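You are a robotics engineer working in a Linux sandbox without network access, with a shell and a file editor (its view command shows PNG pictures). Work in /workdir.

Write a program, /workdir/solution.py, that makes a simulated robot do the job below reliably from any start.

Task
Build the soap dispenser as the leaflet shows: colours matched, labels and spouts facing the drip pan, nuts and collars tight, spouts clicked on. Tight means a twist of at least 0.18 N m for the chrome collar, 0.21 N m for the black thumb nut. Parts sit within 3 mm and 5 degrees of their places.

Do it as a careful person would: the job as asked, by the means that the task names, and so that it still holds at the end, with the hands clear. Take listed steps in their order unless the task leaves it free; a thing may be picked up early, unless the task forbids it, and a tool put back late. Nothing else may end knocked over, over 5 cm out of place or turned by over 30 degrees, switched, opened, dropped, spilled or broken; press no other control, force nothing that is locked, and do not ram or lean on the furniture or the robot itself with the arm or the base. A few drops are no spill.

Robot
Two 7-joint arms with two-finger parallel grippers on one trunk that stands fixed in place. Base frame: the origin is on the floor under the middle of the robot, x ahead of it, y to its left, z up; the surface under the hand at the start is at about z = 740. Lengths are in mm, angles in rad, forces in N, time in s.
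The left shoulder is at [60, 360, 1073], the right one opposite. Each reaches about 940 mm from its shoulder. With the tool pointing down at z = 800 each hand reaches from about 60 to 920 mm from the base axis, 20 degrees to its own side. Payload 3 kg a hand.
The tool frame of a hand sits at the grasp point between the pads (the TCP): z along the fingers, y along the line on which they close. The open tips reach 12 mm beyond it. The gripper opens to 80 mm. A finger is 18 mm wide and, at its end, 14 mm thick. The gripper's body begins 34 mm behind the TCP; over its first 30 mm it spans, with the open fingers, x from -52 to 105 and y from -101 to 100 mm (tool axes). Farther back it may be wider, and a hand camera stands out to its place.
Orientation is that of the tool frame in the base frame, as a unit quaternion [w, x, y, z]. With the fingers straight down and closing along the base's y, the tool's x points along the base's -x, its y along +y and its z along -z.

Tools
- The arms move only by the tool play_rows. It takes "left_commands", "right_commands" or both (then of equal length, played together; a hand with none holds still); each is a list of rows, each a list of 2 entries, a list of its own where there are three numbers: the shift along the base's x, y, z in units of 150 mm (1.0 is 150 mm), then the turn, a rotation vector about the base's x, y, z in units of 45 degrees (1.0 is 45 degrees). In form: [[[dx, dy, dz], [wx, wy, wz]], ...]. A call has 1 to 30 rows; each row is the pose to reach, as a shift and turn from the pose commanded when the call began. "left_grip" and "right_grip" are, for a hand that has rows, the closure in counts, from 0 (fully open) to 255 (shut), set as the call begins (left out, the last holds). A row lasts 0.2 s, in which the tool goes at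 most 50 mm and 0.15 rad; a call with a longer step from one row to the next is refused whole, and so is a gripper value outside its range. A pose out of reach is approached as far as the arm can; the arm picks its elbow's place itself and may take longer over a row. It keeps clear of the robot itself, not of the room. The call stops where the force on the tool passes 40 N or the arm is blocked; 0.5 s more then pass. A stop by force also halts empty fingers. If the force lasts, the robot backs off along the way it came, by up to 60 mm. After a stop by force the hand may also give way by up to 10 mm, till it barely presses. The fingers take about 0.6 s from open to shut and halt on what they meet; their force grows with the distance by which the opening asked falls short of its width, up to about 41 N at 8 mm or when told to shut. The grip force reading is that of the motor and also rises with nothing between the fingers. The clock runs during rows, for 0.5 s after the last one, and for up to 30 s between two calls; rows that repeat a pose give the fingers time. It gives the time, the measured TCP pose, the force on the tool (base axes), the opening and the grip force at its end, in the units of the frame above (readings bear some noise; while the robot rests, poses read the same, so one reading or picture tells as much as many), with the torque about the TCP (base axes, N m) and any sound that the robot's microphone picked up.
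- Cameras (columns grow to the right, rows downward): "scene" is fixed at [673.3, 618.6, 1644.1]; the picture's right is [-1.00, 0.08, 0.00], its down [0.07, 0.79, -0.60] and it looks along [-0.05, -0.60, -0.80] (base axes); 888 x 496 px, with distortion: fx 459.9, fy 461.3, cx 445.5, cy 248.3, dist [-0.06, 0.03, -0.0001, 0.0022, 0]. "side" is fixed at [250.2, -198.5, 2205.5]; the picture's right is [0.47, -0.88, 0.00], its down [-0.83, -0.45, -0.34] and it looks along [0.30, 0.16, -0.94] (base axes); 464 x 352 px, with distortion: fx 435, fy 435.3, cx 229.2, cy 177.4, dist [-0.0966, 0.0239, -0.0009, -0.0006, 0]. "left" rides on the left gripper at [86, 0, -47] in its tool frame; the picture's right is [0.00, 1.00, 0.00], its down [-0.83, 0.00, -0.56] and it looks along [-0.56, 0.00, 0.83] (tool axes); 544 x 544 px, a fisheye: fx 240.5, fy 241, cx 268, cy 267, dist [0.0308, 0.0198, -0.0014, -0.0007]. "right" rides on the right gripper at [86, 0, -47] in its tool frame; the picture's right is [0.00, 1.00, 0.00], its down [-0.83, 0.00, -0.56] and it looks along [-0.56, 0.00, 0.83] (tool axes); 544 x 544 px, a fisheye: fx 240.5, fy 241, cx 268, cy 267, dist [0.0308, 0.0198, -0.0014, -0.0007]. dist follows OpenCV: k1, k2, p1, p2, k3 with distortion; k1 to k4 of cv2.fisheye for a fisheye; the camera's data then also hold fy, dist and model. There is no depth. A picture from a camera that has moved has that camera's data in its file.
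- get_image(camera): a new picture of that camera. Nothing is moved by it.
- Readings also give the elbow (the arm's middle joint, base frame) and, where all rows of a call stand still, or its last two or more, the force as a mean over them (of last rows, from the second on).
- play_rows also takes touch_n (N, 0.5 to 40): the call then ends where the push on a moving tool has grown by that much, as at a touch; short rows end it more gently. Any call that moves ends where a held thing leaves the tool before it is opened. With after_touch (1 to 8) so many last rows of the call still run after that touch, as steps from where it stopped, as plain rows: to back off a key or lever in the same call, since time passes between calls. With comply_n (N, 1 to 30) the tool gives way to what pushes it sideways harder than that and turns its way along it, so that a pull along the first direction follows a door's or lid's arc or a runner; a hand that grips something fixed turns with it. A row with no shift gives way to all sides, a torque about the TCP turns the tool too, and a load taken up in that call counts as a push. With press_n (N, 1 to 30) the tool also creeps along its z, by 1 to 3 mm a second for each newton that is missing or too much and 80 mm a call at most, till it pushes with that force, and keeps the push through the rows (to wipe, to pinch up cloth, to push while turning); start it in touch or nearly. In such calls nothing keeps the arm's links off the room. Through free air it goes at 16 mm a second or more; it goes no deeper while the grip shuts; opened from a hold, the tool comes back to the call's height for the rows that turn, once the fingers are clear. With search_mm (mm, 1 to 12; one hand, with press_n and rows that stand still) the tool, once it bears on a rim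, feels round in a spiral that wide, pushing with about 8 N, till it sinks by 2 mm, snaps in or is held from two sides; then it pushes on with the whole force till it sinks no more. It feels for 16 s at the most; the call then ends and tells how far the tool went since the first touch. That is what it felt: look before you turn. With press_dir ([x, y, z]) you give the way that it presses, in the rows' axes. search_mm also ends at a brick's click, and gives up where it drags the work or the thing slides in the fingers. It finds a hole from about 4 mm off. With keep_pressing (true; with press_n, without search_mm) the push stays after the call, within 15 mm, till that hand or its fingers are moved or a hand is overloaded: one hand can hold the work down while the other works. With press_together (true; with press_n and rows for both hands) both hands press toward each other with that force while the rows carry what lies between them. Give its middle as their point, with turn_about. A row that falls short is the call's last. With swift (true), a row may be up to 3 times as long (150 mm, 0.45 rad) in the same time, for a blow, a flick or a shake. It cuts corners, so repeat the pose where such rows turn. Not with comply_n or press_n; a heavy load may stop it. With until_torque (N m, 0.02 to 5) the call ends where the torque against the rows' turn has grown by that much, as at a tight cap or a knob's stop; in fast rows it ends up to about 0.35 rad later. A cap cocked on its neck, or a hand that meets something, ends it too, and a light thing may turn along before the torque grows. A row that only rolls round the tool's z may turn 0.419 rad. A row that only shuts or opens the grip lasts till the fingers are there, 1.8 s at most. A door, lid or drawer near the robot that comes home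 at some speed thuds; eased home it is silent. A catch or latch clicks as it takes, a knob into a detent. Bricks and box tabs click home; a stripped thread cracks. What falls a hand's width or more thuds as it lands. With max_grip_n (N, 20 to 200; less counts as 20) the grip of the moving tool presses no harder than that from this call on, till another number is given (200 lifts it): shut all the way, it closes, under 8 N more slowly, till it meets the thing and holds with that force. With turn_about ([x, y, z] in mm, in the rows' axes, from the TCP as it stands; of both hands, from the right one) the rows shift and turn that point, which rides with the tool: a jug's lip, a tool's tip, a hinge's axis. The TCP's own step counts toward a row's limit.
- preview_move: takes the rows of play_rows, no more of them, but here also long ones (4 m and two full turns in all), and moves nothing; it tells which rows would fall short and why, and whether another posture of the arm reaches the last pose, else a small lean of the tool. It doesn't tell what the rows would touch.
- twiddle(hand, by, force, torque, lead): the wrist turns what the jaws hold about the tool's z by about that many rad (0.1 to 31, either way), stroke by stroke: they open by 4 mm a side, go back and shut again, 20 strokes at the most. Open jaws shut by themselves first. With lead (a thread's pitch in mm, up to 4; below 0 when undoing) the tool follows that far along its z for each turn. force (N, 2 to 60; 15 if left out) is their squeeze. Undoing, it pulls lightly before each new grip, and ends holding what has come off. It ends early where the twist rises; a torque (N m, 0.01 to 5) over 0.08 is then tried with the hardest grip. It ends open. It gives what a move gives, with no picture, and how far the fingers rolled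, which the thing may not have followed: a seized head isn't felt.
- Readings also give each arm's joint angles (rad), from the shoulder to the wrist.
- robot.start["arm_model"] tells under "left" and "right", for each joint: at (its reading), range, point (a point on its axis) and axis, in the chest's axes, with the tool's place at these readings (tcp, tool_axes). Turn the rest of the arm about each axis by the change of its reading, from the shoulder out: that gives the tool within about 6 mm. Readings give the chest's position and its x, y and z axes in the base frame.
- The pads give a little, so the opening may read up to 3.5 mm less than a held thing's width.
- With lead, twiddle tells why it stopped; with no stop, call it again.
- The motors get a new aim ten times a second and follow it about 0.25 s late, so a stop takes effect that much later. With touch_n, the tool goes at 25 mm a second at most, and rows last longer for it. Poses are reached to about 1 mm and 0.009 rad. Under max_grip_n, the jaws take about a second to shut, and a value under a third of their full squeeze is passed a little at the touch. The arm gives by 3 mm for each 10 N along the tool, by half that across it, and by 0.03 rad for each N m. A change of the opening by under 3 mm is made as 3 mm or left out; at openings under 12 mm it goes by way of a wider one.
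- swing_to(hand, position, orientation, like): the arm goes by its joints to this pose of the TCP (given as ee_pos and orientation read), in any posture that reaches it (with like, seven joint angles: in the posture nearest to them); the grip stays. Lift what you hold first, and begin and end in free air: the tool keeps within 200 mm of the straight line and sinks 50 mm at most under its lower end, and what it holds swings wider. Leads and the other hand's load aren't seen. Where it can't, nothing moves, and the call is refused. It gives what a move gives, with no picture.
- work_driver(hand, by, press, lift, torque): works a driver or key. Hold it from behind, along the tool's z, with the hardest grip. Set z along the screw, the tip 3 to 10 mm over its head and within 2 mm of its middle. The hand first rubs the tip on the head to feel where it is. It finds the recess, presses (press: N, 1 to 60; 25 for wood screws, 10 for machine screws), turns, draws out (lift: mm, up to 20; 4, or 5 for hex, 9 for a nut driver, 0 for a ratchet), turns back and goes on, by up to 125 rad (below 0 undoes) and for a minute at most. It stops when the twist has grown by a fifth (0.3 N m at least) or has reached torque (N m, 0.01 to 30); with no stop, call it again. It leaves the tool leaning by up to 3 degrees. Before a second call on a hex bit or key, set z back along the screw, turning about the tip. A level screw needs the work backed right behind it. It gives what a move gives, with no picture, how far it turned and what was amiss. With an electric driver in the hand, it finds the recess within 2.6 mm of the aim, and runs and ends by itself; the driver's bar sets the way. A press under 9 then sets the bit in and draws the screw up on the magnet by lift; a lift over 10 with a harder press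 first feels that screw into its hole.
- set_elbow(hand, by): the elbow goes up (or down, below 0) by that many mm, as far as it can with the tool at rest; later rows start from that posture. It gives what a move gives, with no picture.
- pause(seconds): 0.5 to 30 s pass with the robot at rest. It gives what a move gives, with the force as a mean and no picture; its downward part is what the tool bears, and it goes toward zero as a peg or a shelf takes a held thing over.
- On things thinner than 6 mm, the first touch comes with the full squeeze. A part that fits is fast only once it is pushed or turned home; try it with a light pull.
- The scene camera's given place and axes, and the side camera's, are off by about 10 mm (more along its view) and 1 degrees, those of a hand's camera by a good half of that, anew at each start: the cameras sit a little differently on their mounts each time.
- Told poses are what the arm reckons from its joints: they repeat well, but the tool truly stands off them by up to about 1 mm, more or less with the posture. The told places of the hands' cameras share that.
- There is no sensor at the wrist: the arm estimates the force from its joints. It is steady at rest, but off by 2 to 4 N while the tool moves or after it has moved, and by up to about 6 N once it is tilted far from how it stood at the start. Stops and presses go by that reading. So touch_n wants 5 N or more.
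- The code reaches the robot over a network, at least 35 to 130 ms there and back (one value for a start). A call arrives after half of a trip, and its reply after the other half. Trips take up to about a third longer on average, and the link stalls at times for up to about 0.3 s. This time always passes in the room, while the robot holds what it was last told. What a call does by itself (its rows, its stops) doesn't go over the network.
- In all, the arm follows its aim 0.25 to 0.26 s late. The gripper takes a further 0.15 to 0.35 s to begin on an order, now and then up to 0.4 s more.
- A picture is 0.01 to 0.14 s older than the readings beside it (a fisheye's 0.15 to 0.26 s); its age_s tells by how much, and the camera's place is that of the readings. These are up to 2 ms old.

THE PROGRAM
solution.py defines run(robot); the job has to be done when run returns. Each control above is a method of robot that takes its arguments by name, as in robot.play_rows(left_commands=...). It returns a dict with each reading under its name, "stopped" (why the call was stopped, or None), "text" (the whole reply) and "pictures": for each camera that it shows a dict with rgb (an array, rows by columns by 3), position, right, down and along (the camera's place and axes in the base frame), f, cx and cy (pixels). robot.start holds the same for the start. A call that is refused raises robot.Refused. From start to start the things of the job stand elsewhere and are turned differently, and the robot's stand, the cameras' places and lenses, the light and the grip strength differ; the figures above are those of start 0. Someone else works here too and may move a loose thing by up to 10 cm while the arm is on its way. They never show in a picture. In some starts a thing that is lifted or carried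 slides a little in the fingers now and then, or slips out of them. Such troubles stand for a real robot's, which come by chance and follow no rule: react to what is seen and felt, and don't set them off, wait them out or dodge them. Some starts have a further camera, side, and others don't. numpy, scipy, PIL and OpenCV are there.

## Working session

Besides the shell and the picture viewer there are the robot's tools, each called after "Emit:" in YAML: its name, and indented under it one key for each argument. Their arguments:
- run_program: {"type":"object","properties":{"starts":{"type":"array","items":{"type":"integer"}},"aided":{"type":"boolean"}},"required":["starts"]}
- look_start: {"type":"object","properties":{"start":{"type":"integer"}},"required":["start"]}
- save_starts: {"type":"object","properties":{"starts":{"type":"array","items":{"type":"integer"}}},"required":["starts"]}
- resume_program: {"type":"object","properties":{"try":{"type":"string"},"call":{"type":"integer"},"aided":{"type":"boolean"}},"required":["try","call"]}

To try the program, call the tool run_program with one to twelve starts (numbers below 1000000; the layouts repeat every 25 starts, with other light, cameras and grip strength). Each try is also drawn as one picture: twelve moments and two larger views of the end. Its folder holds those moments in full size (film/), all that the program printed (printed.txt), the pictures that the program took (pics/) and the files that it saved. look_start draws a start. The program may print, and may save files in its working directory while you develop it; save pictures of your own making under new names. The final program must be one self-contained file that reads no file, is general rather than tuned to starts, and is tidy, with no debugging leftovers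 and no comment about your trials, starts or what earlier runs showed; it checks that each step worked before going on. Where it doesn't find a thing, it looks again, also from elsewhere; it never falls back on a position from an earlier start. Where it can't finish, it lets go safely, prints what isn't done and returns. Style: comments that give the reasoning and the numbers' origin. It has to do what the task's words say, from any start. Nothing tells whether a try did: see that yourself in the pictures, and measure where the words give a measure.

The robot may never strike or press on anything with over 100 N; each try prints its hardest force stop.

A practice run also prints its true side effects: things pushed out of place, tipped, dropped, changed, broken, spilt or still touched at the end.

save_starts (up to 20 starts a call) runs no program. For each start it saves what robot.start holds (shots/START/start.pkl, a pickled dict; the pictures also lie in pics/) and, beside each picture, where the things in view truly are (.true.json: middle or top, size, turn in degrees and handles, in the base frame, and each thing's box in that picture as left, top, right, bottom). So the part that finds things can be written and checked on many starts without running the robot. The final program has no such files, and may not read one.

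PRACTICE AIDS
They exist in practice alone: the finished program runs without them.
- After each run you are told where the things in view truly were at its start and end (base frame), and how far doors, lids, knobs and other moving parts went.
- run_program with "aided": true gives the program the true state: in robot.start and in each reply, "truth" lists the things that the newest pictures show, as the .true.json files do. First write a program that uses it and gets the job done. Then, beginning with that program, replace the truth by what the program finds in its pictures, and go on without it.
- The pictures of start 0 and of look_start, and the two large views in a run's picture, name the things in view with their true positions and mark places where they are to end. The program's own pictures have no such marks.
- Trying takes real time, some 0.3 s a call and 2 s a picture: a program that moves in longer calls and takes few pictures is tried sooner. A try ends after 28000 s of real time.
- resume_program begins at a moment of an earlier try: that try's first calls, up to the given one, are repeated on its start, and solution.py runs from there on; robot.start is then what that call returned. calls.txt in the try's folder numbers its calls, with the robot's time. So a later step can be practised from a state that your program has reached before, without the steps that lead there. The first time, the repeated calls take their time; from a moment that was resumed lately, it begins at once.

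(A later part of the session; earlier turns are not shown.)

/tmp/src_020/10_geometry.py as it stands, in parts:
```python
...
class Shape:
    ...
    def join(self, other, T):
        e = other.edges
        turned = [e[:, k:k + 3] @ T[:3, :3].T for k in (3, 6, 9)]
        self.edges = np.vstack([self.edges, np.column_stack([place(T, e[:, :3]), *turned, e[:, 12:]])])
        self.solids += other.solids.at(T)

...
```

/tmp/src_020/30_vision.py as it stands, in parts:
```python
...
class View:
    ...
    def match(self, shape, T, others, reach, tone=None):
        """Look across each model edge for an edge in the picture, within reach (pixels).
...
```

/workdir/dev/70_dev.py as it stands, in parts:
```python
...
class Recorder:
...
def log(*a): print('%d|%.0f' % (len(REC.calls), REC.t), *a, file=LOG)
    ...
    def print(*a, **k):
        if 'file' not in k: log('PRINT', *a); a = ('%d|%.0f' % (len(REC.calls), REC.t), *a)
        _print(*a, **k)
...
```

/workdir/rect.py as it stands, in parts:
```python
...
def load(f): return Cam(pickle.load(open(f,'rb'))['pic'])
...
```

```bash
cd /workdir; for s in 0 7 9; do echo == $s; grep -h "TIGHTEN\|TWIST\|REFUSED" runs/021_start$s/log.txt | sed 's/^[0-9|]* //' | cut -c1-20 | tr '\n' ';' | cut -c1-900; echo; done; for s in 8 11 14 15 22 24; do echo == $s; grep -h "TIGHTEN\|TWIST" runs/021_start$s/log.txt | sed 's/^[0-9|]* //; s/TWIST //' | tr '\n' ';'; echo; done
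```

```text
== 0
TIGHTEN nut;TWIST 247 0.05;TWIST 247 0.00;TWIST 248 0.00;TWIST 247 -0.00;TWIST 247 0.11;TWIST 247 -0.03;TWIST 248 0.05;TWIST 247 0.04;TWIST 232 0.28;TWIST 12 0.10;TWIST 13 0.30;TWIST 12 0.07;TWIST 211 0.15;TWIST 37 0.14;TWIST 25 0.06;TWIST 65 0.28;TWIST 11 0.40;TIGHTEN nut;TWIST 248 -0.17;TWIST 248 -0.22;TWIST 247 0.06;TWIST 247 0.12;TWIST 248 0.05;TWIST 247 0.23;TWIST 12 -0.01;TWIST 236 0.00;TWIST 247 -0.01;TWIST 215 0.31;TWIST 12 0.05;TWIST 235 0.09;TWIST 14 0.15;TWIST 233 0.15;TWIST 18 0.30;TWIST 12 0.06;TWIST 23 0.04;TWIST 28 0.20;TWIST 12 0.04;TWIST 16 0.30;TWIST 12 -0.01;TWIST 15 0.12;TWIST 34 0.28;TWIST 12 0.04;TWIST 64 0.32;REFUSED -36.25397922;TIGHTEN nut;REFUSED -36.25397922;TIGHTEN nut;REFUSED -36.25397922;TIGHTEN nut;REFUSED -36.25397922;TIGHTEN nut;REFUSED -36.25397922;TIGHTEN nut;REFUSED -36.25397922;TIGHTEN nut;REFUSED -36.25397922;

== 7
TIGHTEN nut;TWIST 247 0.08;TWIST 247 -0.01;TWIST 248 0.09;TWIST 247 -0.01;TWIST 31 -0.05;TWIST 216 -0.24;TWIST 247 0.03;TWIST 248 0.09;TWIST 247 0.07;TWIST 247 0.30;TWIST 12 0.28;TIGHTEN nut;TWIST 247 -0.12;TWIST 247 0.01;TWIST 247 0.01;TWIST 247 0.00;TWIST 248 -0.22;TWIST 248 -0.23;TWIST 247 0.00;TWIST 247 -0.00;TWIST 237 0.26;TWIST 12 0.01;TWIST 54 0.26;TWIST 12 0.01;TWIST 18 0.16;TWIST 35 0.01;TWIST 31 0.02;TWIST 85 0.17;TWIST 12 0.04;TWIST 57 0.04;TWIST 60 0.23;TWIST 12 0.01;TWIST 105 0.08;TWIST 247 0.05;REFUSED -36.25397922;TIGHTEN nut;REFUSED -36.25397922;TIGHTEN nut;REFUSED -36.25397922;TIGHTEN nut;REFUSED -36.25397922;TIGHTEN nut;REFUSED -36.25397922;TIGHTEN nut;REFUSED -36.25397922;TIGHTEN nut;REFUSED -36.25397922;TIGHTEN nut;REFUSED -36.25397922;

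== 9
TIGHTEN nut;TWIST 247 -0.05;TWIST 247 0.08;TWIST 247 -0.05;TWIST 247 0.18;TWIST 13 -0.05;TWIST 235 0.14;TWIST 247 0.13;TWIST 248 0.01;TWIST 247 0.16;TWIST 247 0.25;TWIST 12 0.02;TWIST 236 0.06;TWIST 100 0.10;TWIST 34 0.19;TWIST 12 0.04;TWIST 15 -0.05;TWIST 86 0.29;TWIST 12 0.09;TWIST 94 0.09;TWIST 28 0.14;TWIST 29 0.08;TWIST 83 0.26;REFUSED -36.25397922;TIGHTEN nut;REFUSED -36.25397922;TIGHTEN nut;REFUSED -36.25397922;TIGHTEN nut;REFUSED -36.25397922;TIGHTEN nut;REFUSED -36.25397922;TIGHTEN nut;REFUSED -36.25397922;TIGHTEN nut;REFUSED -36.25397922;TIGHTEN nut;REFUSED -36.25397922;

== 8
TIGHTEN nut;247 0.01;247 -0.00;247 0.15;248 0.10;248 0.07;247 0.01;247 -0.00;247 -0.01;221 0.32;12 0.35;TIGHTEN nut;247 0.01;247 -0.01;248 -0.00;248 0.04;247 -0.00;247 0.08;247 -0.11;247 0.00;246 0.25;12 0.30;TIGHTEN collar;247 -0.00;247 0.00;247 0.22;12 0.04;28 0.18;12 -0.05;16 0.29;12 -0.03;21 0.27;12 0.00;14 0.29;12 0.05;22 0.11;29 0.19;12 -0.01;16 0.13;52 0.27;12 0.04;20 0.31;12 -0.00;21 -0.02;111 0.31;12 0.25;TIGHTEN collar;248 -0.14;248 0.01;247 0.34;11 0.52;TIGHTEN collar;247 -0.08;247 -0.01;246 0.58;11 0.32;
== 11
TIGHTEN nut;247 0.01;247 0.03;248 -0.00;247 0.10;247 0.17;247 -0.03;247 0.02;248 -0.25;229 0.35;11 0.15;39 0.11;63 0.16;61 0.08;55 0.28;11 0.10;18 0.03;25 0.26;11 0.08;13 0.20;12 0.11;21 0.25;12 -0.05;15 0.31;12 0.03;20 0.04;29 0.12;27 -0.01;28 0.23;12 0.24;TIGHTEN nut;247 -0.05;247 0.11;248 0.00;248 -0.21;248 -0.08;248 -0.18;248 -0.10;166 -0.00;80 -0.01;225 0.29;11 0.37;TIGHTEN collar;246 0.25;13 0.00;235 -0.00;246 0.43;12 0.26;TIGHTEN collar;247 0.13;248 0.11;246 -0.01;15 0.30;12 0.01;20 0.26;12 0.01;19 0.29;12 0.03;14 0.27;12 -0.06;19 0.23;12 -0.06;16 0.25;12 -0.02;22 0.29;11 0.34;TIGHTEN collar;247 0.01;247 0.01;247 0.28;12 0.27;
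== 14
TIGHTEN nut;247 -0.00;247 0.00;247 0.11;247 0.00;248 0.00;248 -0.02;247 -0.00;248 0.00;241 0.31;12 0.03;23 0.27;11 0.24;TIGHTEN nut;247 0.07;247 0.07;247 -0.00;247 0.03;247 -0.08;247 0.01;248 0.02;248 -0.00;247 0.30;12 0.29;TIGHTEN collar;247 -0.03;247 0.20;12 -0.00;235 0.53;12 0.24;TIGHTEN collar;247 0.01;247 -0.00;247 0.31;12 0.27;TIGHTEN collar;247 0.05;248 -0.01;246 0.28;12 0.29;
== 15
TIGHTEN nut;247 -0.00;247 -0.04;248 -0.25;248 -0.24;247 -0.09;248 0.11;247 0.07;247 0.05;228 0.26;11 0.10;34 0.31;12 0.23;TIGHTEN nut;248 0.14;248 0.10;247 0.12;247 0.03;247 0.06;248 -0.21;248 -0.01;247 -0.01;222 0.30;11 0.28;TIGHTEN collar;247 0.01;247 0.00;247 0.56;11 0.26;TIGHTEN collar;247 0.01;247 0.00;247 0.29;11 0.54;TIGHTEN collar;246 0.02;247 0.01;246 0.55;12 0.35;
== 22
TIGHTEN nut;247 -0.17;248 -0.05;248 -0.25;248 -0.24;247 -0.00;248 -0.15;248 0.01;247 0.00;219 0.48;12 0.34;TIGHTEN nut;TIGHTEN nut;TIGHTEN nut;TIGHTEN nut;TIGHTEN nut;TIGHTEN nut;TIGHTEN nut;247 0.11;247 -0.12;247 -0.00;247 0.05;247 0.01;247 0.00;247 -0.01;247 0.03;220 0.27;12 0.34;TIGHTEN collar;247 0.01;247 0.03;247 0.31;11 0.59;TIGHTEN collar;246 0.11;247 -0.01;246 0.57;12 0.50;TIGHTEN collar;247 0.00;248 -0.25;247 0.31;11 0.33;
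== 24
TIGHTEN nut;248 0.10;247 -0.02;247 0.00;247 -0.00;247 0.06;247 0.00;248 0.11;248 -0.17;247 0.29;12 0.32;TIGHTEN nut;248 0.08;247 0.05;247 -0.02;247 0.01;248 -0.06;248 0.02;248 0.00;247 -0.01;228 0.27;11 0.29;TIGHTEN collar;247 0.02;248 0.04;247 0.29;12 0.03;58 0.28;12 0.13;17 0.29;12 0.01;23 0.28;11 0.33;TIGHTEN collar;247 -0.01;247 0.03;247 0.30;12 0.47;TIGHTEN collar;247 0.11;247 -0.00;247 0.20;12 0.37;
```

```bash
cd /workdir && grep -n "TIGHTEN" runs/021_start7/log.txt | head -2; awk '/TIGHTEN/{n++} n==2' runs/021_start7/log.txt | sed -n 36,92p | cut -c1-170
```

```text
313:268|541 TIGHTEN nut
431:372|727 TIGHTEN nut
403|788     r grip 1 783.1,-139.9,870.8 d -0.1,-0.1,-0.1 a0.8 F 1.9,2.4,-2.1 Mz0.07 j-2.634 q-0.2,1.1,0.8,-0.8 g26.7/24  
404|791     r roll 12 782.6,-139.4,869.8 d -0.5,0.5,-0.2 a0.5 F -1.8,1.3,-1.3 Mz-0.07 j1.229 q0.2,0.9,0.2,-0.2 g26.7/23  
405|792     r roll 4 782.7,-139.4,869.8 d 0.1,-0.0,0.0 a0.3 F -2.5,2.3,-2.7 Mz-0.01 j1.419 q0.2,0.9,0.1,-0.1 g26.7/23  
406|793     r grip 1 783.6,-139.9,870.1 d 0.9,-0.5,0.3 a0.4 F 0.5,1.2,-2.3 Mz0.02 j1.410 q0.2,0.9,0.1,-0.1 g36.7/0  
406|793 TWIST 248 -0.23
407|796     r roll 11 783.2,-140.1,870.9 d -0.4,-0.2,-0.1 a0.3 F 2.0,0.0,-2.1 Mz-0.16 j-2.651 q-0.2,1.1,0.8,-0.7 g36.7/0  
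408|797     r grip 1 783.2,-140.0,870.8 d 0.0,0.1,-0.1 a0.1 F 1.8,0.3,-2.0 Mz-0.15 j-2.649 q-0.2,1.1,0.8,-0.7 g27.0/23  
409|802     r roll 12 783.3,-140.1,870.0 d 0.1,-0.1,0.0 a0.2 F 1.4,1.8,-0.1 Mz0.08 j1.229 q0.2,0.9,0.2,-0.2 g26.7/22  
410|803     r roll 4 783.2,-140.1,870.0 d -0.1,0.0,0.0 a0.1 F 3.5,2.9,-0.7 Mz-0.07 j1.421 q0.2,0.9,0.2,-0.2 g26.7/23  
411|804     r grip 1 783.3,-140.2,870.0 d 0.1,-0.1,0.0 a0.0 F 2.6,1.9,-0.6 Mz-0.09 j1.421 q0.2,0.9,0.2,-0.2 g36.7/0  
411|804 TWIST 247 0.00
412|807     r roll 11 783.1,-140.3,870.7 d -0.2,-0.1,-0.2 a0.8 F 2.3,0.3,-0.1 Mz-0.05 j-2.658 q-0.2,1.1,0.8,-0.8 g36.7/0  
413|808     r tighten 1 783.1,-140.1,871.8 d 0.2,-0.3,0.3 a0.8 F 2.1,1.0,-2.0 Mz-0.07 j-2.634 q-0.2,1.1,0.8,-0.8 g36.7/0  
414|809     r grip 1 783.1,-139.9,871.8 d 0.0,0.2,-0.0 a0.5 F 2.4,0.5,-2.2 Mz-0.12 j-2.628 q-0.2,1.1,0.8,-0.8 g27.3/24  
415|812     r roll 12 782.6,-139.7,871.0 d -0.5,0.2,0.0 a0.5 F -0.4,0.5,-2.4 Mz0.03 j1.230 q0.2,0.9,0.2,-0.2 g27.3/23  
416|814     r roll 4 782.7,-139.7,870.9 d 0.1,-0.0,-0.1 a0.1 F 1.5,1.1,-1.4 Mz-0.07 j1.422 q0.2,0.9,0.2,-0.1 g27.0/23  
417|815     r grip 1 782.7,-139.7,871.0 d 0.0,0.0,0.1 a0.0 F 1.2,1.3,-1.4 Mz-0.06 j1.422 q0.2,0.9,0.2,-0.1 g37.0/0  
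417|815 TWIST 247 -0.00
418|818     r roll 11 782.7,-139.5,871.2 d 0.0,0.2,-0.7 a0.4 F 1.3,1.5,-1.7 Mz-0.04 j-2.651 q-0.2,1.1,0.8,-0.8 g37.0/0  
419|819     r grip 1 783.0,-139.9,871.5 d 0.3,-0.4,0.3 a0.4 F 1.1,0.9,-2.7 Mz-0.05 j-2.648 q-0.2,1.1,0.8,-0.8 g27.3/23  
420|822     r roll 12 782.5,-139.6,870.8 d -0.5,0.3,0.1 a9.1 F -1.6,2.8,-1.7 Mz-0.20 j1.068 q0.1,0.9,0.2,-0.2 g26.7/24 12 (right hand): the torque grew by the amount aske
421|823     r roll 4 782.7,-139.7,870.8 d 0.2,-0.1,0.0 a1.1 F -0.4,-1.8,-1.0 Mz0.19 j1.243 q0.2,0.9,0.2,-0.2 g27.3/23  
422|824     r grip 1 782.7,-139.7,870.9 d 0.0,0.0,0.1 a0.5 F 1.0,-0.5,-1.8 Mz-0.04 j1.251 q0.2,0.9,0.2,-0.2 g37.3/0  
422|824 TWIST 237 0.26
423|827     r roll 11 783.1,-140.6,871.3 d 0.4,-0.9,-0.4 a0.4 F 1.5,0.1,-0.1 Mz0.04 j-2.655 q-0.2,1.1,0.8,-0.8 g37.3/0  
424|828     r tighten 1 783.1,-138.5,871.6 d 0.2,1.3,0.1 a0.4 F 1.2,-0.6,-3.1 Mz0.01 j-2.641 q-0.2,1.1,0.8,-0.8 g37.3/0  
425|829     r grip 1 783.2,-139.9,871.5 d 0.1,-1.4,-0.1 a0.4 F -0.8,-2.6,-0.6 Mz-0.09 j-2.639 q-0.2,1.1,0.8,-0.8 g27.3/23  
426|831     r roll 4 783.3,-139.9,871.4 d 0.1,-0.0,-0.1 a0.3 F 0.9,-6.5,-2.1 Mz0.03 j-2.442 q-0.2,1.1,0.8,-0.7 g27.0/23  
427|833     r grip 1 783.3,-139.8,871.4 d 0.0,0.1,-0.0 a0.0 F 0.6,-1.9,-2.8 Mz-0.02 j-2.442 q-0.2,1.1,0.8,-0.7 g37.0/0  
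427|833 TWIST 12 0.01
428|834     r grip 1 783.3,-139.9,871.4 d -0.0,-0.1,0.0 a0.0 F -0.1,-2.2,-2.0 Mz0.01 j-2.442 q-0.2,1.1,0.8,-0.7 g27.0/23  
429|835     r roll 12 782.9,-139.8,871.2 d -0.4,0.1,0.6 a179.6 F -1.7,1.7,-2.0 Mz0.05 j-1.742 q-0.1,1.0,0.7,-0.6 g27.0/23 3 (right hand): the torque grew by the amount as
430|837     r roll 4 783.6,-140.7,871.3 d 0.7,-0.9,0.1 a0.5 F 0.1,-0.9,0.9 Mz0.20 j-1.557 q-0.1,1.0,0.6,-0.6 g27.3/23  
431|838     r grip 1 784.0,-139.9,871.2 d 0.4,0.8,-0.1 a0.6 F 2.3,-0.2,-0.1 Mz0.05 j-1.548 q-0.1,1.0,0.6,-0.6 g37.5/0  
431|838 TWIST 54 0.26
432|838     r grip 1 783.4,-140.5,871.2 d -0.6,-0.6,0.0 a0.0 F 2.9,0.6,1.0 Mz0.01 j-1.548 q-0.1,1.0,0.6,-0.6 g27.3/23  
433|840     r roll 4 783.3,-140.3,871.2 d -0.1,0.2,0.0 a0.1 F 1.1,1.0,-1.4 Mz0.01 j-1.349 q-0.1,1.0,0.6,-0.6 g26.7/24  
434|841     r grip 1 783.3,-140.3,871.2 d 0.0,0.0,0.0 a0.1 F 1.0,0.9,-1.6 Mz-0.01 j-1.349 q-0.1,1.0,0.6,-0.6 g36.7/0  
434|841 TWIST 12 0.01
435|842     r grip 1 783.3,-140.3,871.2 d 0.0,0.0,0.0 a0.1 F -0.6,0.1,0.0 Mz-0.11 j-1.349 q-0.1,1.0,0.6,-0.6 g26.7/23  
436|843     r roll 8 783.0,-140.9,871.1 d -0.3,-0.6,0.4 a150.2 F -0.4,0.9,-1.2 Mz0.06 j-1.255 q-0.1,1.0,0.6,-0.5 g27.0/23 2 (right hand): the torque grew by the amount as
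437|844     r roll 4 782.9,-140.5,871.0 d -0.1,0.4,-0.1 a0.4 F -2.1,-2.0,-0.7 Mz0.02 j-1.063 q-0.1,1.0,0.5,-0.5 g27.5/23  
438|846     r grip 1 782.9,-140.4,870.9 d 0.0,0.1,-0.1 a0.3 F 1.5,0.6,-1.3 Mz-0.11 j-1.058 q-0.1,1.0,0.5,-0.5 g37.5/0  
438|846 TWIST 18 0.16
439|847     r grip 1 782.9,-140.4,870.9 d 0.0,0.0,0.0 a0.0 F 1.3,0.6,-1.5 Mz-0.10 j-1.058 q-0.1,1.0,0.5,-0.5 g27.3/23  
440|848     r roll 7 782.8,-140.0,870.7 d -0.1,0.4,0.3 a116.0 F 2.8,1.7,-1.3 Mz0.01 j-0.696 q-0.0,0.9,0.5,-0.4 g27.3/23 3 (right hand): the torque grew by the amount aske
441|849     r roll 4 782.7,-140.4,870.6 d -0.1,-0.4,-0.1 a0.4 F 1.3,0.8,-2.1 Mz-0.07 j-0.494 q0.0,0.9,0.4,-0.4 g27.3/23  
442|850     r grip 1 782.7,-140.4,870.6 d 0.0,0.0,0.0 a0.0 F 0.8,0.9,-2.1 Mz-0.13 j-0.494 q0.0,0.9,0.4,-0.4 g37.3/0  
442|850 TWIST 35 0.01
443|851     r grip 1 782.7,-140.4,870.6 d 0.0,0.0,0.0 a0.0 F 0.8,0.9,-2.1 Mz-0.13 j-0.494 q0.0,0.9,0.4,-0.4 g27.3/23  
444|852     r roll 6 782.8,-140.4,870.5 d 0.1,-0.0,0.3 a84.6 F 1.7,-1.8,-0.6 Mz0.12 j-0.190 q0.0,0.9,0.4,-0.3 g27.3/23 3 (right hand): the torque grew by the amount asked
445|854     r roll 4 782.7,-140.5,870.4 d -0.1,-0.1,-0.1 a0.1 F 1.2,0.0,-1.2 Mz0.13 j0.005 q0.1,0.9,0.3,-0.3 g27.3/23  
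446|855     r grip 1 782.7,-140.5,870.4 d 0.0,0.0,0.0 a0.0 F 1.2,0.4,-1.7 Mz0.05 j0.005 q0.1,0.9,0.3,-0.3 g37.3/0  
446|855 TWIST 31 0.02
447|856     r grip 1 782.7,-140.5,870.4 d 0.0,0.0,0.0 a0.0 F 1.8,1.0,-1.4 Mz0.10 j0.005 q0.1,0.9,0.3,-0.3 g27.3/23  
448|858     r roll 4 782.7,-140.6,870.5 d -0.0,-0.1,0.4 a0.2 F 0.4,0.8,-1.2 Mz0.28 j1.180 q0.2,0.9,0.1,-0.1 g26.7/23  
449|860     r roll 4 782.7,-140.6,870.5 d 0.0,0.0,0.0 a0.1 F 2.0,0.6,-1.1 Mz0.14 j1.374 q0.3,0.9,0.1,-0.1 g27.3/23  
```

```bash
cd /workdir && grep -l -i twiddle runs/*/calls.txt | head -30; grep -h -i "twiddle" runs/00*/printed.txt runs/00*/log.txt runs/01[0-5]*/printed.txt 2>/dev/null | cut -c1-420 | head -30; ls; ls dev | tr '\n' ' '
```

```text
runs/009_start0/calls.txt
runs/010_start0/calls.txt
runs/011_start0/calls.txt
runs/012_start0/calls.txt
twiddle l [783.1  69.6 875.8] d [-0.1 -0.8 -1.6] F [-0.6, 1.8, -0.4] M [-0.05, -0.19, 0.0] gap 41.9 0.1 {'t': '163.0', 'fingers rolled': '6.004', 'strokes': '3'}
twiddle l [782.8  70.5 871.9] d [-0.3  0.9 -3.9] F [-0.7, 1.4, -1.0] M [-0.03, -0.13, 0.09] gap 41.9 0.1 {'t': '226.8', 'fingers rolled': '16.755', 'strokes': '6'}
arm0.py
ba.py
dev
e1.py
e2.py
e3.py
e4.py
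e5.py
e6.py
e7.py
e8.py
e8h.py
e9.py
he0.pkl
he0_l.npy
he0_r.npy
lib0.py
meas1.py
meas2.py
mk.sh
mont.py
ortho.py
pics
q.py
rect.py
runs
sheet.py
shots
solution.py
src
src_018
start0
tl.py
tr.py
v
vis0.py
xp.py
70_dev.py 75_exp.py all.sh cal.pkl cal.py cal2.py cal3.py env.py f1.py f2.py f3.py f4.py f5.py fake.py fall.sh fing.pkl j1.py k1.py k2.py l1.py l2.py n1.py o1.py p1.py p2.py p7.py p8.py pall.sh q1.py q2.py r1.py r2.py r3.py r4.py r5.py r6.py r7.py r8.py r9.py rec.py s1.py s10.py s2.py s3.py s4.py s9.py sub.py survey.py sv.py t1.py t2.py t3.py t4.py t5.py t6.py v1.py w0.pkl w1.pkl w10.pkl w11.pkl w12.pkl w13.pkl w14.pkl w15.pkl w16.pkl w17.pkl w18.pkl w19.pkl w2.pkl w20.pkl w21.pkl w22.pkl w23.pkl w24.pkl w3.pkl w4.pkl w5.pkl w6.pkl w7.pkl w8.pkl w9.pkl 
```

```bash
cd /workdir && for r in 009 010 011 012; do echo == $r; grep -i twiddle runs/${r}_start0/calls.txt | cut -c1-330; grep -i -A3 "twiddle\|fingers rolled" runs/${r}_start0/printed.txt | cut -c1-420 | head -24; done; grep -n -B3 -A12 "twiddle" e[5-9]*.py | head -80
```

```text
== 009
100 163.0 s twiddle
102 226.8 s twiddle
twiddle l [783.1  69.6 875.8] d [-0.1 -0.8 -1.6] F [-0.6, 1.8, -0.4] M [-0.05, -0.19, 0.0] gap 41.9 0.1 {'t': '163.0', 'fingers rolled': '6.004', 'strokes': '3'}
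 ['t: 163.0', 'fingers rolled: 6.004', 'strokes: 3']
twiddle l [782.8  70.5 871.9] d [-0.3  0.9 -3.9] F [-0.7, 1.4, -1.0] M [-0.03, -0.13, 0.09] gap 41.9 0.1 {'t': '226.8', 'fingers rolled': '16.755', 'strokes': '6'}
 ['t: 226.8', 'fingers rolled: 16.755', 'strokes: 6']
wall 233.2174150943756
== 010
100 163.0 s twiddle
102 226.8 s twiddle
== 011
100 163.0 s twiddle
102 226.8 s twiddle
== 012
100 163.0 s twiddle
102 226.8 s twiddle
e7.py-1-def run(robot):
e7.py-2-    A=Arms(robot); R,L='right','left'; t0=time.time(); y0=-59.4
e7.py-3-    def tw(h,**k):
e7.py:4:        A.last=robot.twiddle(hand=h,**k); A.say(h,'twiddle'); print(A.last['text'][:0], [l for l in A.last['text'].split('\n') if not l.startswith(('left_','right_','chest','truth'))][:6]); A.cmd[h]=A.pose(h)
e7.py-5-    A.go(R,gap=56); A.by(R,0,0,90); A.go(R,P((600,-330,980)))
e7.py-6-    # nut
e7.py-7-    T=P((664,186.5,763),0); A.over(L,T,860,gap=40); A.go(L,shift(0,0,30)@T); A.pic(L,'nut_pre'); A.go(L,T,v=15); A.go(L,gap=0,tag='nut'); A.by(L,0,0,140); A.pic(L,'nut_held')
e7.py-8-    Q=P((783,y0+130,890),0); A.over(L,Q,903); A.go(L,Q); A.pic(L,'nut_over'); A.pic('scene','nut_over_s')
e7.py-9-    A.by(L,0,0,-20,v=2,touch_n=6,tag='down'); A.pic(L,'nut_down')
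e7.py-10-    tw(L,by=6,force=15,lead=1.5); A.pic(L,'nut_tw1')
e7.py-11-    tw(L,by=31,force=15,torque=0.3,lead=1.5); A.pic(L,'nut_tw2')
e7.py-12-    print('wall',time.time()-t0)
```

```bash
cd /workdir && grep -c -i "crack" runs/0*/log.txt | grep -v ":0"; awk '/PLAN pan/{n++} n>=1' runs/021_start18/log.txt | head -62 | cut -c1-165
```

```text
39|58 PLAN pan 606.7,-160.0,754.8 t1  left lean 1>0 w2/16 final cost 0.5
40|92     r travel 22 520.1,-579.6,1029.2 d 0.1,0.2,-0.8 a0.6 F 1.6,2.0,-1.3 Mz0.07 j-0.450 q-0.5,-0.1,0.0,0.0 g80.1/0  
41|98     l travel 25 585.7,-154.1,830.2 d 0.4,0.2,0.4 a0.2 F 1.9,0.7,1.0 Mz0.01 j-0.791 q0.4,1.0,0.5,-0.5 g16.3/0  
42|98   fit approach pan e0.89 d -0.0,0.1,0.0 r -0.0,0.0,-0.0 tru 0.4,-0.1,0.2 pic 18
43|99     l line 1 584.5,-154.3,821.3 d -0.8,-0.1,-0.5 a0.2 F 1.3,0.9,0.6 Mz0.09 j-0.787 q0.4,1.0,0.5,-0.5 g16.3/0  
44|102     l line 12 586.1,-154.1,765.2 d 0.8,0.1,0.4 a0.4 F 1.2,0.5,2.1 Mz0.09 j-0.785 q0.4,1.1,0.5,-0.6 g16.3/0  
45|103     l grip 1 586.1,-154.0,765.1 d -0.0,0.1,-0.1 a0.1 F 1.3,0.4,2.0 Mz0.09 j-0.785 q0.4,1.1,0.5,-0.6 g2.0/40  
46|104     l line 1 586.1,-154.2,780.1 d -0.0,-0.2,-0.0 a0.0 F 1.6,-0.5,0.1 Mz0.02 j-0.789 q0.4,1.1,0.5,-0.6 g2.0/40  
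47|107     l travel 9 690.7,-109.9,800.2 d -0.4,0.1,-0.3 a0.5 F 0.5,1.1,0.6 Mz0.10 j-0.778 q0.4,1.2,0.4,-0.5 g2.0/40  
48|107   fit <genexpr> pan e0.95 d -0.2,0.5,1.8 r -0.7,0.0,0.1 tru 0.5,-0.1,-1.5 pic 19
48|107   base check_host e0.79 d -1.0,3.3 r-0.61 782.0,-107.0 pic 19
49|108     l line 1 690.0,-106.1,797.3 d -0.1,-0.4,0.8 a0.2 F 1.8,0.4,1.2 Mz-0.06 j-0.775 q0.4,1.2,0.4,-0.5 g2.0/40  
50|110     l line 3 690.1,-106.0,785.1 d 0.0,-0.3,-0.4 a0.2 F 1.5,1.4,1.5 Mz0.17 j-0.778 q0.4,1.2,0.4,-0.5 g2.0/40  
51|111     l line 5 690.2,-105.7,782.4 d 0.1,0.0,11.9 a0.4 F 1.3,0.8,2.5 Mz0.15 j-0.777 q0.4,1.2,0.4,-0.5 g2.0/40 4 (left hand): the force on the tool changed by as 
52|112     l line 4 690.2,-105.8,782.1 d 0.1,-0.1,11.6 a0.3 F 1.6,0.2,1.5 Mz0.15 j-0.784 q0.4,1.2,0.4,-0.5 g2.0/40 3 (left hand): the force on the tool changed by as
53|113     l insert 1 690.1,-105.6,782.9 d -0.1,0.2,-0.2 a0.6 F 1.7,0.4,1.0 Mz0.13 j-0.787 q0.4,1.2,0.4,-0.5 g2.0/40  
54|120     l feel 3 690.5,-102.7,779.4 d 0.4,2.9,-3.5 a1.3 F 2.0,1.0,2.0 Mz0.18 j-0.771 q0.4,1.2,0.4,-0.5 g2.0/40 3 (left hand): it sank and bears again, or is held 
55|122     l grip 1 690.6,-102.7,779.2 d 0.1,0.0,-0.2 a0.0 F 1.2,0.6,2.1 Mz0.12 j-0.771 q0.4,1.2,0.4,-0.5 g13.9/0  
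56|124     l line 6 690.5,-102.0,843.8 d -0.0,0.7,-0.4 a0.0 F 0.7,1.7,1.4 Mz0.02 j-0.771 q0.4,1.1,0.4,-0.4 g13.9/0  
57|124   fit <genexpr> pan e0.95 d 0.5,1.2,-0.1 r -0.1,-0.0,0.4 tru 0.5,2.1,3.1 pic 20
57|124 PLAN grid 648.6,-387.2,758.0 t0  right lean 0>0 w4/16 final cost 0.2
58|130     l travel 20 519.2,670.1,1029.7 d -0.8,0.1,-0.3 a0.1 F -0.8,-0.1,1.0 Mz-0.09 j-0.597 q-0.6,0.1,-0.0,0.0 g13.9/0  
59|133     r travel 13 648.3,-387.1,837.6 d -0.3,0.1,0.4 a0.3 F 1.5,0.7,0.0 Mz0.08 j0.070 q-0.2,0.5,0.2,-0.1 g16.2/0  
60|133   fit approach grid e0.72 d -0.1,-0.1,-0.0 r -0.0,0.0,-0.0 tru 0.5,0.3,0.1 pic 21
61|134     r line 1 648.2,-387.3,829.0 d -0.3,-0.0,-0.2 a0.6 F 0.9,0.8,-0.8 Mz0.00 j0.058 q-0.2,0.5,0.2,-0.1 g16.2/0  
62|137     r line 12 648.5,-387.2,771.6 d 0.0,0.1,-0.6 a0.2 F 1.8,0.3,0.9 Mz0.09 j0.087 q-0.2,0.6,0.1,-0.2 g16.2/0  
63|138     r grip 1 648.4,-387.3,771.9 d -0.1,-0.1,0.3 a0.3 F 1.1,-0.2,-0.1 Mz0.14 j0.094 q-0.2,0.6,0.1,-0.2 g3.2/40  
64|139     r line 1 648.4,-387.3,786.6 d 0.0,0.0,-0.3 a0.0 F 0.1,0.1,-3.4 Mz0.05 j0.089 q-0.2,0.6,0.1,-0.2 g3.2/40  
65|143     r travel 16 713.6,-105.0,815.9 d 1.1,0.1,-0.0 a0.4 F 1.7,0.9,-0.7 Mz0.04 j-0.934 q-0.0,0.9,0.5,-0.5 g3.2/40  
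66|143   fit <genexpr> grid e0.74 d -0.1,-0.1,1.0 r 0.3,0.0,-0.1 tru 0.4,0.0,-0.9 pic 22
66|143   base check_host e0.65 d 0.9,-6.5 r0.39 782.9,-113.6 pic 22
66|143   fit check_host pan e0.52 d 0.1,-0.0,0.0 r -0.0,-0.0,0.3 tru 0.4,2.1,3.1 pic 22
66|143 LET_GO 
67|147     r travel 16 647.8,-387.3,797.3 d -0.6,-0.0,0.4 a0.5 F -0.9,0.2,-0.6 Mz0.11 j0.065 q-0.2,0.6,0.1,-0.1 g3.2/40  
68|147   fit <genexpr> grid e0.73 d 0.0,0.0,0.8 r 0.0,-0.2,-0.1 tru 0.1,0.2,-0.1 pic 23
69|148     r line 1 648.6,-387.9,794.1 d 0.2,-0.6,0.2 a0.3 F -0.5,0.2,0.1 Mz0.02 j0.073 q-0.2,0.6,0.1,-0.1 g3.2/40  
70|150     r line 6 647.8,-387.0,772.0 d -0.6,0.3,7.1 a0.4 F 1.8,-0.7,0.3 Mz0.06 j0.093 q-0.2,0.6,0.1,-0.2 g3.2/40 6 (right hand): the force on the tool changed by a
71|151     r grip 1 647.7,-387.0,771.9 d -0.1,-0.0,-0.1 a0.0 F 1.7,-0.6,0.2 Mz0.06 j0.093 q-0.2,0.6,0.1,-0.2 g16.2/0  
72|152     r line 6 647.7,-386.6,836.6 d 0.0,0.4,-0.3 a0.0 F 0.9,0.1,-1.8 Mz-0.10 j0.068 q-0.2,0.5,0.1,-0.1 g16.2/0  
72|152 MEASURE_HOSTS grid
73|156     r travel 13 731.4,-112.9,899.9 d 0.8,0.0,-0.1 a0.2 F 0.1,0.4,-1.0 Mz0.14 j1.421 q0.3,0.7,0.0,-0.0 g79.7/0  
75|160     r travel 17 730.3,-112.8,899.9 d -0.3,0.1,-0.1 a0.4 F 0.8,-1.2,-0.8 Mz0.08 j-0.513 q0.0,0.8,0.4,-0.3 g79.7/0  
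77|162     r travel 10 753.2,-152.4,899.8 d 0.1,-0.5,-0.2 a0.4 F 0.8,-0.4,-0.8 Mz0.16 j-1.559 q-0.1,0.8,0.6,-0.5 g79.7/0  
79|166     r travel 13 770.2,-90.6,900.7 d 0.5,-0.2,0.7 a0.2 F 1.0,0.5,-0.6 Mz0.16 j-3.005 q-0.1,1.0,0.8,-0.7 g79.7/0  
80|166   base measure_hosts e0.63 d 0.6,-2.8 r0.46 782.6,-109.8 pic 27
80|166   fit measure_hosts pan e0.76 d -0.1,-1.7,0.0 r 0.0,-0.0,0.0 tru 0.0,7.1,3.0 pic 27
80|166 PRINT grid: its place is not as it was seen before
80|166 LET_GO 
80|166 PLAN grid 647.9,-387.1,757.9 t0  right lean 0>0 w4/16 final cost 4.2
82|174     r travel 33 647.6,-386.7,836.9 d -0.3,0.4,-0.2 a0.2 F 0.7,0.7,0.6 Mz0.09 j0.106 q-0.3,0.5,0.2,-0.2 g16.3/0  
83|174   fit approach grid e0.77 d 0.0,-0.1,-0.0 r -0.0,0.0,-0.1 tru 0.0,0.3,0.1 pic 28
84|175     r line 1 647.4,-387.7,829.1 d -0.5,-0.5,-0.0 a0.2 F 1.3,-0.3,-0.5 Mz0.10 j0.108 q-0.3,0.5,0.2,-0.2 g16.3/0  
85|178     r line 12 648.0,-386.7,772.1 d 0.1,0.5,-0.0 a0.4 F 0.6,0.4,-0.3 Mz0.02 j0.141 q-0.2,0.6,0.2,-0.2 g16.3/0  
86|179     r grip 1 647.9,-386.8,771.9 d -0.1,-0.1,-0.2 a0.1 F 0.6,0.5,-0.3 Mz-0.01 j0.141 q-0.2,0.6,0.2,-0.2 g3.2/40  
87|180     r line 1 647.7,-387.1,786.3 d -0.2,-0.3,-0.6 a0.2 F 1.5,-0.3,-2.4 Mz-0.07 j0.134 q-0.3,0.6,0.2,-0.2 g3.2/40  
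88|184     r travel 18 713.3,-109.8,817.4 d 0.4,0.3,1.4 a0.5 F 0.8,-1.0,-1.5 Mz0.02 j-0.934 q-0.0,0.9,0.5,-0.5 g3.2/39  
89|184   fit <genexpr> grid e0.73 d -0.0,-0.4,0.9 r 0.2,-0.1,-0.1 tru 0.6,0.2,-1.3 pic 29
89|184   base check_host e0.73 d -0.1,-2.7 r0.19 782.5,-112.6 pic 29
89|184   fit check_host pan e0.63 d 0.0,-0.0,0.0 r -0.0,-0.0,0.5 tru 0.0,7.1,3.0 pic 29
90|185     r line 1 713.5,-109.5,811.3 d 0.6,0.6,-0.7 a0.2 F 1.8,0.6,0.1 Mz0.08 j-0.937 q-0.0,0.9,0.5,-0.5 g3.2/40  
91|186     r line 3 712.6,-110.4,802.2 d -0.3,-0.3,0.9 a0.3 F 1.1,1.3,-0.1 Mz0.07 j-0.937 q-0.0,0.9,0.5,-0.5 g3.2/40  
92|187     r line 8 713.0,-110.0,800.5 d 0.1,0.1,19.7 a0.6 F 0.9,0.1,0.8 Mz0.07 j-0.941 q-0.0,0.9,0.5,-0.5 g3.2/40 3 (right hand): the force on the tool changed by a
```

```bash
cd /workdir && awk '/PLAN grid/{n++} n>=1' runs/021_start15/log.txt | head -22 | cut -c1-165; grep -h "grid\|pan" runs/021_start15/log.txt | tail -n +8 | cut -c1-165 | head -30
```

```text
57|124 PLAN grid 610.3,-440.1,758.0 t0  right lean 0>0 w4/16 final cost 0.5
58|131     l travel 20 521.1,668.7,1029.6 d 1.1,-1.3,-0.4 a0.4 F 1.1,-1.5,-0.9 Mz0.14 j-0.602 q-0.5,0.1,-0.1,0.0 g14.2/0  
59|135     r travel 17 609.9,-440.3,837.1 d -0.5,-0.2,-0.1 a0.4 F 1.7,1.1,-0.7 Mz-0.09 j-1.468 q-0.3,0.4,0.2,-0.2 g15.8/0  
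60|135   fit approach grid e0.72 d 0.4,0.1,-0.2 r -0.0,0.0,-2.3 tru 0.3,0.0,0.2 pic 21
60|135 INSPECT grid
62|143     r travel 32 614.0,-430.7,813.6 d 0.7,-0.1,0.6 a0.2 F 3.0,0.6,-0.4 Mz-0.22 j1.347 q0.0,0.5,-0.1,0.1 g79.9/0  
64|149     r travel 26 612.7,-431.2,812.5 d -0.6,-0.6,-0.5 a0.3 F 1.5,-0.3,0.8 Mz-0.03 j-0.588 q-0.2,0.5,0.1,-0.1 g79.9/0  
66|154     r travel 19 613.6,-430.2,813.2 d 0.3,0.4,0.2 a0.0 F 1.0,0.3,0.6 Mz-0.10 j-1.557 q-0.4,0.5,0.2,-0.2 g79.9/0  
67|154 SEARCH inspect 3s grid 610.0,-440.1,757.8 t2 e0.55 tru 1.0,0.1,0.2
67|154 LABEL gtile 0.0,0.0,0.0,0.0,0.0,0.0,0.0,0.0
67|154 LABEL otile 0.0,0.0,0.0,0.0,0.0,0.0,0.0,0.0
67|154 LABEL ptile 0.0,0.0,0.0,0.0,0.0,0.0,0.0,0.0
67|154 PLAN grid 610.0,-440.1,757.8 t2  right lean 2>0 w4/16 final cost 0.7
68|160     r travel 12 610.7,-440.2,837.2 d 0.2,-0.1,0.2 a0.3 F 2.5,0.0,-0.4 Mz-0.12 j-1.459 q-0.4,0.4,0.2,-0.2 g16.4/0  
69|160   fit approach grid e0.74 d 0.9,-0.3,0.0 r -0.0,-0.0,-1.5 tru 0.1,0.4,0.2 pic 25
70|161     r line 1 611.2,-439.8,828.7 d -0.2,0.6,-0.4 a0.4 F 2.2,0.9,-0.1 Mz-0.08 j-1.417 q-0.3,0.4,0.2,-0.2 g16.4/0  
71|164     r line 12 611.1,-440.5,772.0 d -0.3,-0.1,-0.1 a0.4 F 2.1,1.6,1.2 Mz-0.07 j-1.388 q-0.3,0.6,0.2,-0.2 g16.4/0  
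72|165     r grip 1 611.1,-440.3,772.0 d 0.0,0.2,-0.0 a0.6 F 1.9,1.2,0.2 Mz-0.02 j-1.396 q-0.3,0.6,0.2,-0.2 g3.4/29  
73|166     r line 1 611.1,-440.7,786.7 d 0.0,-0.4,-0.3 a0.2 F 1.9,0.6,-1.9 Mz-0.15 j-1.403 q-0.3,0.5,0.2,-0.2 g3.4/29  
74|169     r travel 11 712.3,-110.1,817.0 d -0.0,0.3,0.8 a0.1 F 1.1,0.4,-0.9 Mz-0.17 j-1.049 q0.1,0.8,0.3,-0.3 g3.4/29  
75|169   fit <genexpr> grid e0.80 d 0.0,0.2,0.6 r 0.1,-0.1,0.1 tru 0.7,-0.1,-0.4 pic 26
75|169   base check_host e0.84 d -1.3,1.0 r-0.32 781.6,-109.4 pic 26
60|135 INSPECT grid
67|154 SEARCH inspect 3s grid 610.0,-440.1,757.8 t2 e0.55 tru 1.0,0.1,0.2
67|154 PLAN grid 610.0,-440.1,757.8 t2  right lean 2>0 w4/16 final cost 0.7
69|160   fit approach grid e0.74 d 0.9,-0.3,0.0 r -0.0,-0.0,-1.5 tru 0.1,0.4,0.2 pic 25
75|169   fit <genexpr> grid e0.80 d 0.0,0.2,0.6 r 0.1,-0.1,0.1 tru 0.7,-0.1,-0.4 pic 26
75|169   fit check_host pan e0.28 d 0.2,-0.1,-0.0 r 0.0,0.0,0.5 tru -0.5,2.5,-0.0 pic 26
82|176   fit <genexpr> grid e0.70 d 0.2,-1.3,0.0 r 0.0,0.0,-0.2 tru 0.5,0.7,5.2 pic 27
345|686   fit confirm pan e0.88 d -0.1,0.3,0.1 r 0.2,0.1,0.8 tru 0.2,-0.1,-0.1 pic 77
345|686   fit confirm grid e0.62 d 0.5,0.3,-0.0 r -0.3,-0.1,0.2 tru -0.6,-0.8,5.3 pic 77
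862|1671   fit confirm pan e0.86 d 0.9,-0.2,0.5 r 0.1,-0.0,0.1 tru 0.8,1.4,-0.6 pic 160
862|1671   fit confirm grid e0.56 d 0.1,1.1,0.3 r -0.2,-0.1,-0.1 tru 2.5,0.4,4.8 pic 160
```

```bash
cd /workdir && awk '/PLAN pan/{n++} n>=1' runs/021_start15/log.txt | sed -n '9,19p;45,54p' | cut -c1-165; cat > dev/b1.py <<'EOF'
import sys,re,pickle,glob,numpy as np
for run in sys.argv[1:]:
    d=pickle.load(open(f'runs/{run}/rec.pkl','rb')); pics=[c[2] for c in d['calls'] if c[0]=='get_image']; out=[]
    for l in open(f'runs/{run}/log.txt'):
        m=re.match(r'(\d+)\|\d+ +base (\w+) e([\d.]+) d ([-\d.]+),([-\d.]+) r([-\d.]+) ([-\d.]+),([-\d.]+) pic (\d+)',l)
        if m:
            tr=pics[int(m[9])].get('truth') or []; e=np.array([float(m[7]),float(m[8])]); known=e-[float(m[4]),float(m[5])]
            off={'green':72,'orange':0,'purple':-72}; c=[np.array(t['centre'][:2])+[35,-off[t['name'].split()[0]]] for t in tr if 'tile' in t['name'] and t['centre'][2]>772 and abs(t['centre'][0]-750)<15]
            if c: c=np.mean(c,0); out.append('%s%s k%.0f,%.0f f%.0f,%.0f'%(m[1],'' if m[2]=='check_host' else m[2][0].upper(),*(known-c),*(e-c)))
    print(run,' | '.join(out))
EOF
python dev/b1.py 021_start{0,8,9,11,14,15,22,24} | sed 's/-0\b/0/g'
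```

```text
47|107     l travel 9 691.1,-111.6,801.0 d 0.2,-0.5,0.4 a0.5 F 1.4,-0.7,-0.9 Mz0.14 j-0.805 q0.5,1.2,0.4,-0.4 g2.2/29  
48|107   fit <genexpr> pan e0.95 d -0.2,0.2,1.6 r 0.1,-0.0,0.1 tru 0.0,-0.1,-1.0 pic 19
48|107   base check_host e0.78 d -0.5,1.3 r0.09 782.5,-109.2 pic 19
49|108     l line 1 691.2,-111.6,794.8 d 0.1,-0.3,-0.3 a0.3 F 2.0,0.1,0.2 Mz0.12 j-0.806 q0.5,1.2,0.4,-0.4 g2.2/29  
50|109     l line 3 690.6,-111.6,784.7 d -0.5,-0.3,0.6 a0.4 F -0.8,-0.5,-0.2 Mz0.25 j-0.799 q0.5,1.2,0.3,-0.4 g2.2/29  
51|111     l line 6 691.4,-111.6,782.3 d 0.3,-0.3,13.2 a0.4 F 0.7,-1.2,-0.1 Mz0.18 j-0.803 q0.5,1.3,0.3,-0.4 g2.2/28 4 (left hand): the force on the tool changed by 
52|112     l line 5 691.0,-111.5,782.2 d -0.1,-0.2,13.1 a0.3 F 1.4,-1.6,-0.2 Mz0.13 j-0.801 q0.5,1.2,0.3,-0.4 g2.2/29 3 (left hand): the force on the tool changed by
53|113     l insert 1 691.0,-111.8,783.0 d -0.0,-0.3,-0.2 a0.6 F 1.7,-2.0,2.0 Mz-0.03 j-0.806 q0.5,1.3,0.3,-0.4 g2.2/29  
54|121     l feel 3 690.1,-108.6,777.1 d -0.9,3.2,-5.9 a1.1 F 0.5,-2.4,0.4 Mz0.18 j-0.808 q0.5,1.2,0.3,-0.4 g2.2/29 3 (left hand): it sank and bears again, or is hel
55|122     l grip 1 690.1,-108.6,777.2 d -0.0,-0.0,0.1 a0.0 F 0.7,-2.5,-0.5 Mz0.16 j-0.808 q0.5,1.2,0.3,-0.4 g14.2/0  
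56|124     l line 6 690.0,-108.9,842.4 d -0.1,-0.3,0.2 a0.0 F 1.5,-1.1,0.0 Mz0.03 j-0.806 q0.5,1.1,0.3,-0.4 g14.2/0  
77|171     r line 3 711.9,-110.3,801.8 d -0.4,0.1,0.3 a0.1 F 1.8,-0.3,0.2 Mz-0.06 j-1.045 q0.1,0.8,0.3,-0.3 g3.4/29  
78|172     r line 7 712.4,-110.0,792.7 d 0.1,0.4,11.7 a0.7 F 1.0,0.5,0.7 Mz-0.16 j-1.031 q0.2,0.9,0.3,-0.3 g3.4/29 6 (right hand): the force on the tool changed by a
79|174     r line 4 712.5,-111.2,792.5 d 0.2,-0.8,11.5 a0.5 F 1.6,0.3,1.4 Mz-0.13 j-1.033 q0.1,0.9,0.3,-0.3 g3.4/29 2 (right hand): the force on the tool changed by 
80|175     r grip 1 712.5,-111.2,792.5 d 0.0,0.0,0.0 a0.0 F 1.6,0.4,0.9 Mz-0.15 j-1.035 q0.1,0.9,0.3,-0.3 g16.4/0  
81|176     r line 6 712.2,-111.2,857.2 d -0.3,0.0,-0.3 a0.6 F 1.3,-0.7,-1.1 Mz-0.01 j-1.054 q0.1,0.7,0.3,-0.3 g16.4/0  
82|176   fit <genexpr> grid e0.70 d 0.2,-1.3,0.0 r 0.0,0.0,-0.2 tru 0.5,0.7,5.2 pic 27
82|176 LOOK_FOR_LABEL gtile
83|180     r travel 14 519.2,-580.1,1029.5 d -0.8,-0.5,-0.5 a0.3 F 2.0,0.5,-0.7 Mz-0.07 j-0.445 q-0.4,-0.1,-0.1,-0.0 g16.4/0  
84|185     l travel 18 623.2,237.6,806.4 d -1.0,1.2,0.4 a0.0 F 1.6,-1.1,0.1 Mz0.13 j0.318 q0.1,0.5,0.1,-0.1 g79.6/0  
85|185 LABEL gtile ok
021_start0 83 k0,1 f0,1 | 99 k-1,0 f-1,0 | 114 k-1,0 f-1,0 | 142 k-1,0 f-2,1 | 158 k-1,0 f-1,0 | 186 k-1,0 f-1,0 | 205 k-1,0 f-1,-1 | 220 k-1,0 f-1,0 | 330C k-2,-2 f0,0 | 338 k0,0 f0,0
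021_start8 80 k0,0 f0,1 | 98 k0,0 f1,1 | 113 k0,0 f0,0 | 140 k0,0 f0,0 | 154 k0,0 f0,1 | 168 k0,0 f0,1 | 183 k0,0 f1,0 | 227 k0,0 f0,0 | 310 k0,0 f0,0 | 405 k0,0 f0,0 | 420 k0,0 f0,1 | 434 k0,0 f-1,0 | 470 k0,0 f0,0 | 581 k-1,0 f0,1 | 626 k0,0 f0,1 | 685 k-1,0 f0,0 | 735 k0,0 f0,2 | 767 k-1,0 f0,0 | 796C k0,0 f0,1
021_start9 83 k0,0 f0,0 | 100 k1,0 f1,0 | 115 k0,0 f0,0 | 147 k0,0 f0,0 | 165 k0,0 f0,0 | 179 k0,0 f0,0 | 194 k0,0 f0,0 | 209 k0,0 f0,0
021_start11 114 k0,1 f1,2 | 132 k0,1 f0,1 | 147 k0,0 f0,1 | 177 k0,0 f1,1 | 191 k0,1 f0,1 | 219 k0,1 f0,0 | 235 k0,1 f0,0 | 251 k0,1 f1,1 | 399 k-1,-3 f0,0 | 483 k-1,1 f0,0 | 497 k-1,1 f0,0 | 530 k-1,1 f1,2 | 545 k1,2 f0,1 | 601M k1,2 f1,1 | 609 k1,1 f0,1 | 648 k1,1 f1,1 | 761 k0,1 f1,1 | 826 k0,1 f0,0 | 868C k0,1 f0,1 | 876 k0,1 f0,2 | 903 k0,1 f0,0 | 921C k0,1 f1,1
021_start14 106 k0,0 f0,0 | 122 k-1,0 f-1,1 | 137 k0,0 f-1,0 | 171C k-1,0 f-1,0 | 220 k-1,0 f-2,0 | 236 k-1,0 f-1,0 | 290M k-1,0 f-1,0 | 306 k-1,0 f-1,0 | 320 k-1,0 f-1,0 | 335 k-1,0 f-1,0 | 350 k-1,0 f-1,1 | 430 k-2,0 f-2,0 | 500 k-2,0 f-1,0 | 514 k-2,0 f-1,0 | 528 k-2,0 f-1,0 | 543 k-2,0 f-1,0 | 589 k-2,0 f-1,1 | 653 k-2,0 f-1,0 | 691 k-2,0 f-1,0 | 717 k-2,0 f-1,1 | 748 k-2,0 f-1,0 | 766C k-2,0 f-1,0
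021_start15 94 k-1,0 f-2,1 | 121 k-1,0 f-1,0 | 138 k0,-1 f0,-1 | 172 k0,-1 f0,-1 | 202 k0,-1 f-1,0 | 240 k0,-1 f1,-1 | 294M k0,-1 f0,-1 | 313 k0,-1 f0,-1 | 345C k0,-1 f1,-1 | 362C k1,-1 f1,0 | 370 k1,0 f0,-1 | 428 k1,0 f-1,-2 | 520C k-1,-3 f0,-2 | 543 k0,-2 f1,-1 | 616 k-1,0 f1,-1 | 630 k-1,0 f1,-1 | 644 k-1,0 f1,-1 | 669 k-1,0 f-1,-1 | 713 k-1,0 f0,1 | 753 k-1,0 f0,0 | 791 k-1,0 f-1,0 | 818 k-1,0 f-1,0 | 840 k-1,0 f-1,-1 | 862C k-1,0 f0,0
021_start22 80 k0,0 f1,0 | 114C k-1,0 f-1,0 | 125 k0,0 f0,0 | 139 k0,0 f0,0 | 165 k0,0 f-1,0 | 182 k0,0 f0,0 | 200 k0,0 f0,0 | 230 k0,0 f0,0 | 244 k0,0 f-1,0 | 338 k0,0 f0,0 | 416 k-1,0 f0,0 | 430 k-1,0 f1,0 | 444 k-1,0 f-1,0 | 459 k-1,0 f0,0 | 496 k-1,0 f0,0 | 541 k-1,0 f0,1 | 601 k-1,0 f0,1 | 618 k-1,0 f-2,1 | 645 k-1,0 f-1,0 | 662C k-1,0 f0,0
021_start24 81 k0,0 f0,1 | 97 k1,0 f1,1 | 111 k0,0 f1,1 | 152 k0,0 f0,1 | 168 k0,0 f0,0 | 182 k0,0 f1,1 | 235C k0,0 f1,0 | 244 k0,0 f0,0 | 270 k0,0 f0,0 | 358 k0,0 f0,0 | 427 k-1,1 f1,0 | 441 k-1,1 f0,0 | 455 k-1,1 f0,0 | 470 k-1,1 f0,1 | 555 k-1,1 f1,1 | 602 k-1,1 f1,1 | 651 k-1,1 f-1,1 | 668 k-1,1 f0,0 | 683 k-1,1 f0,2 | 702C k-1,1 f0,0
```

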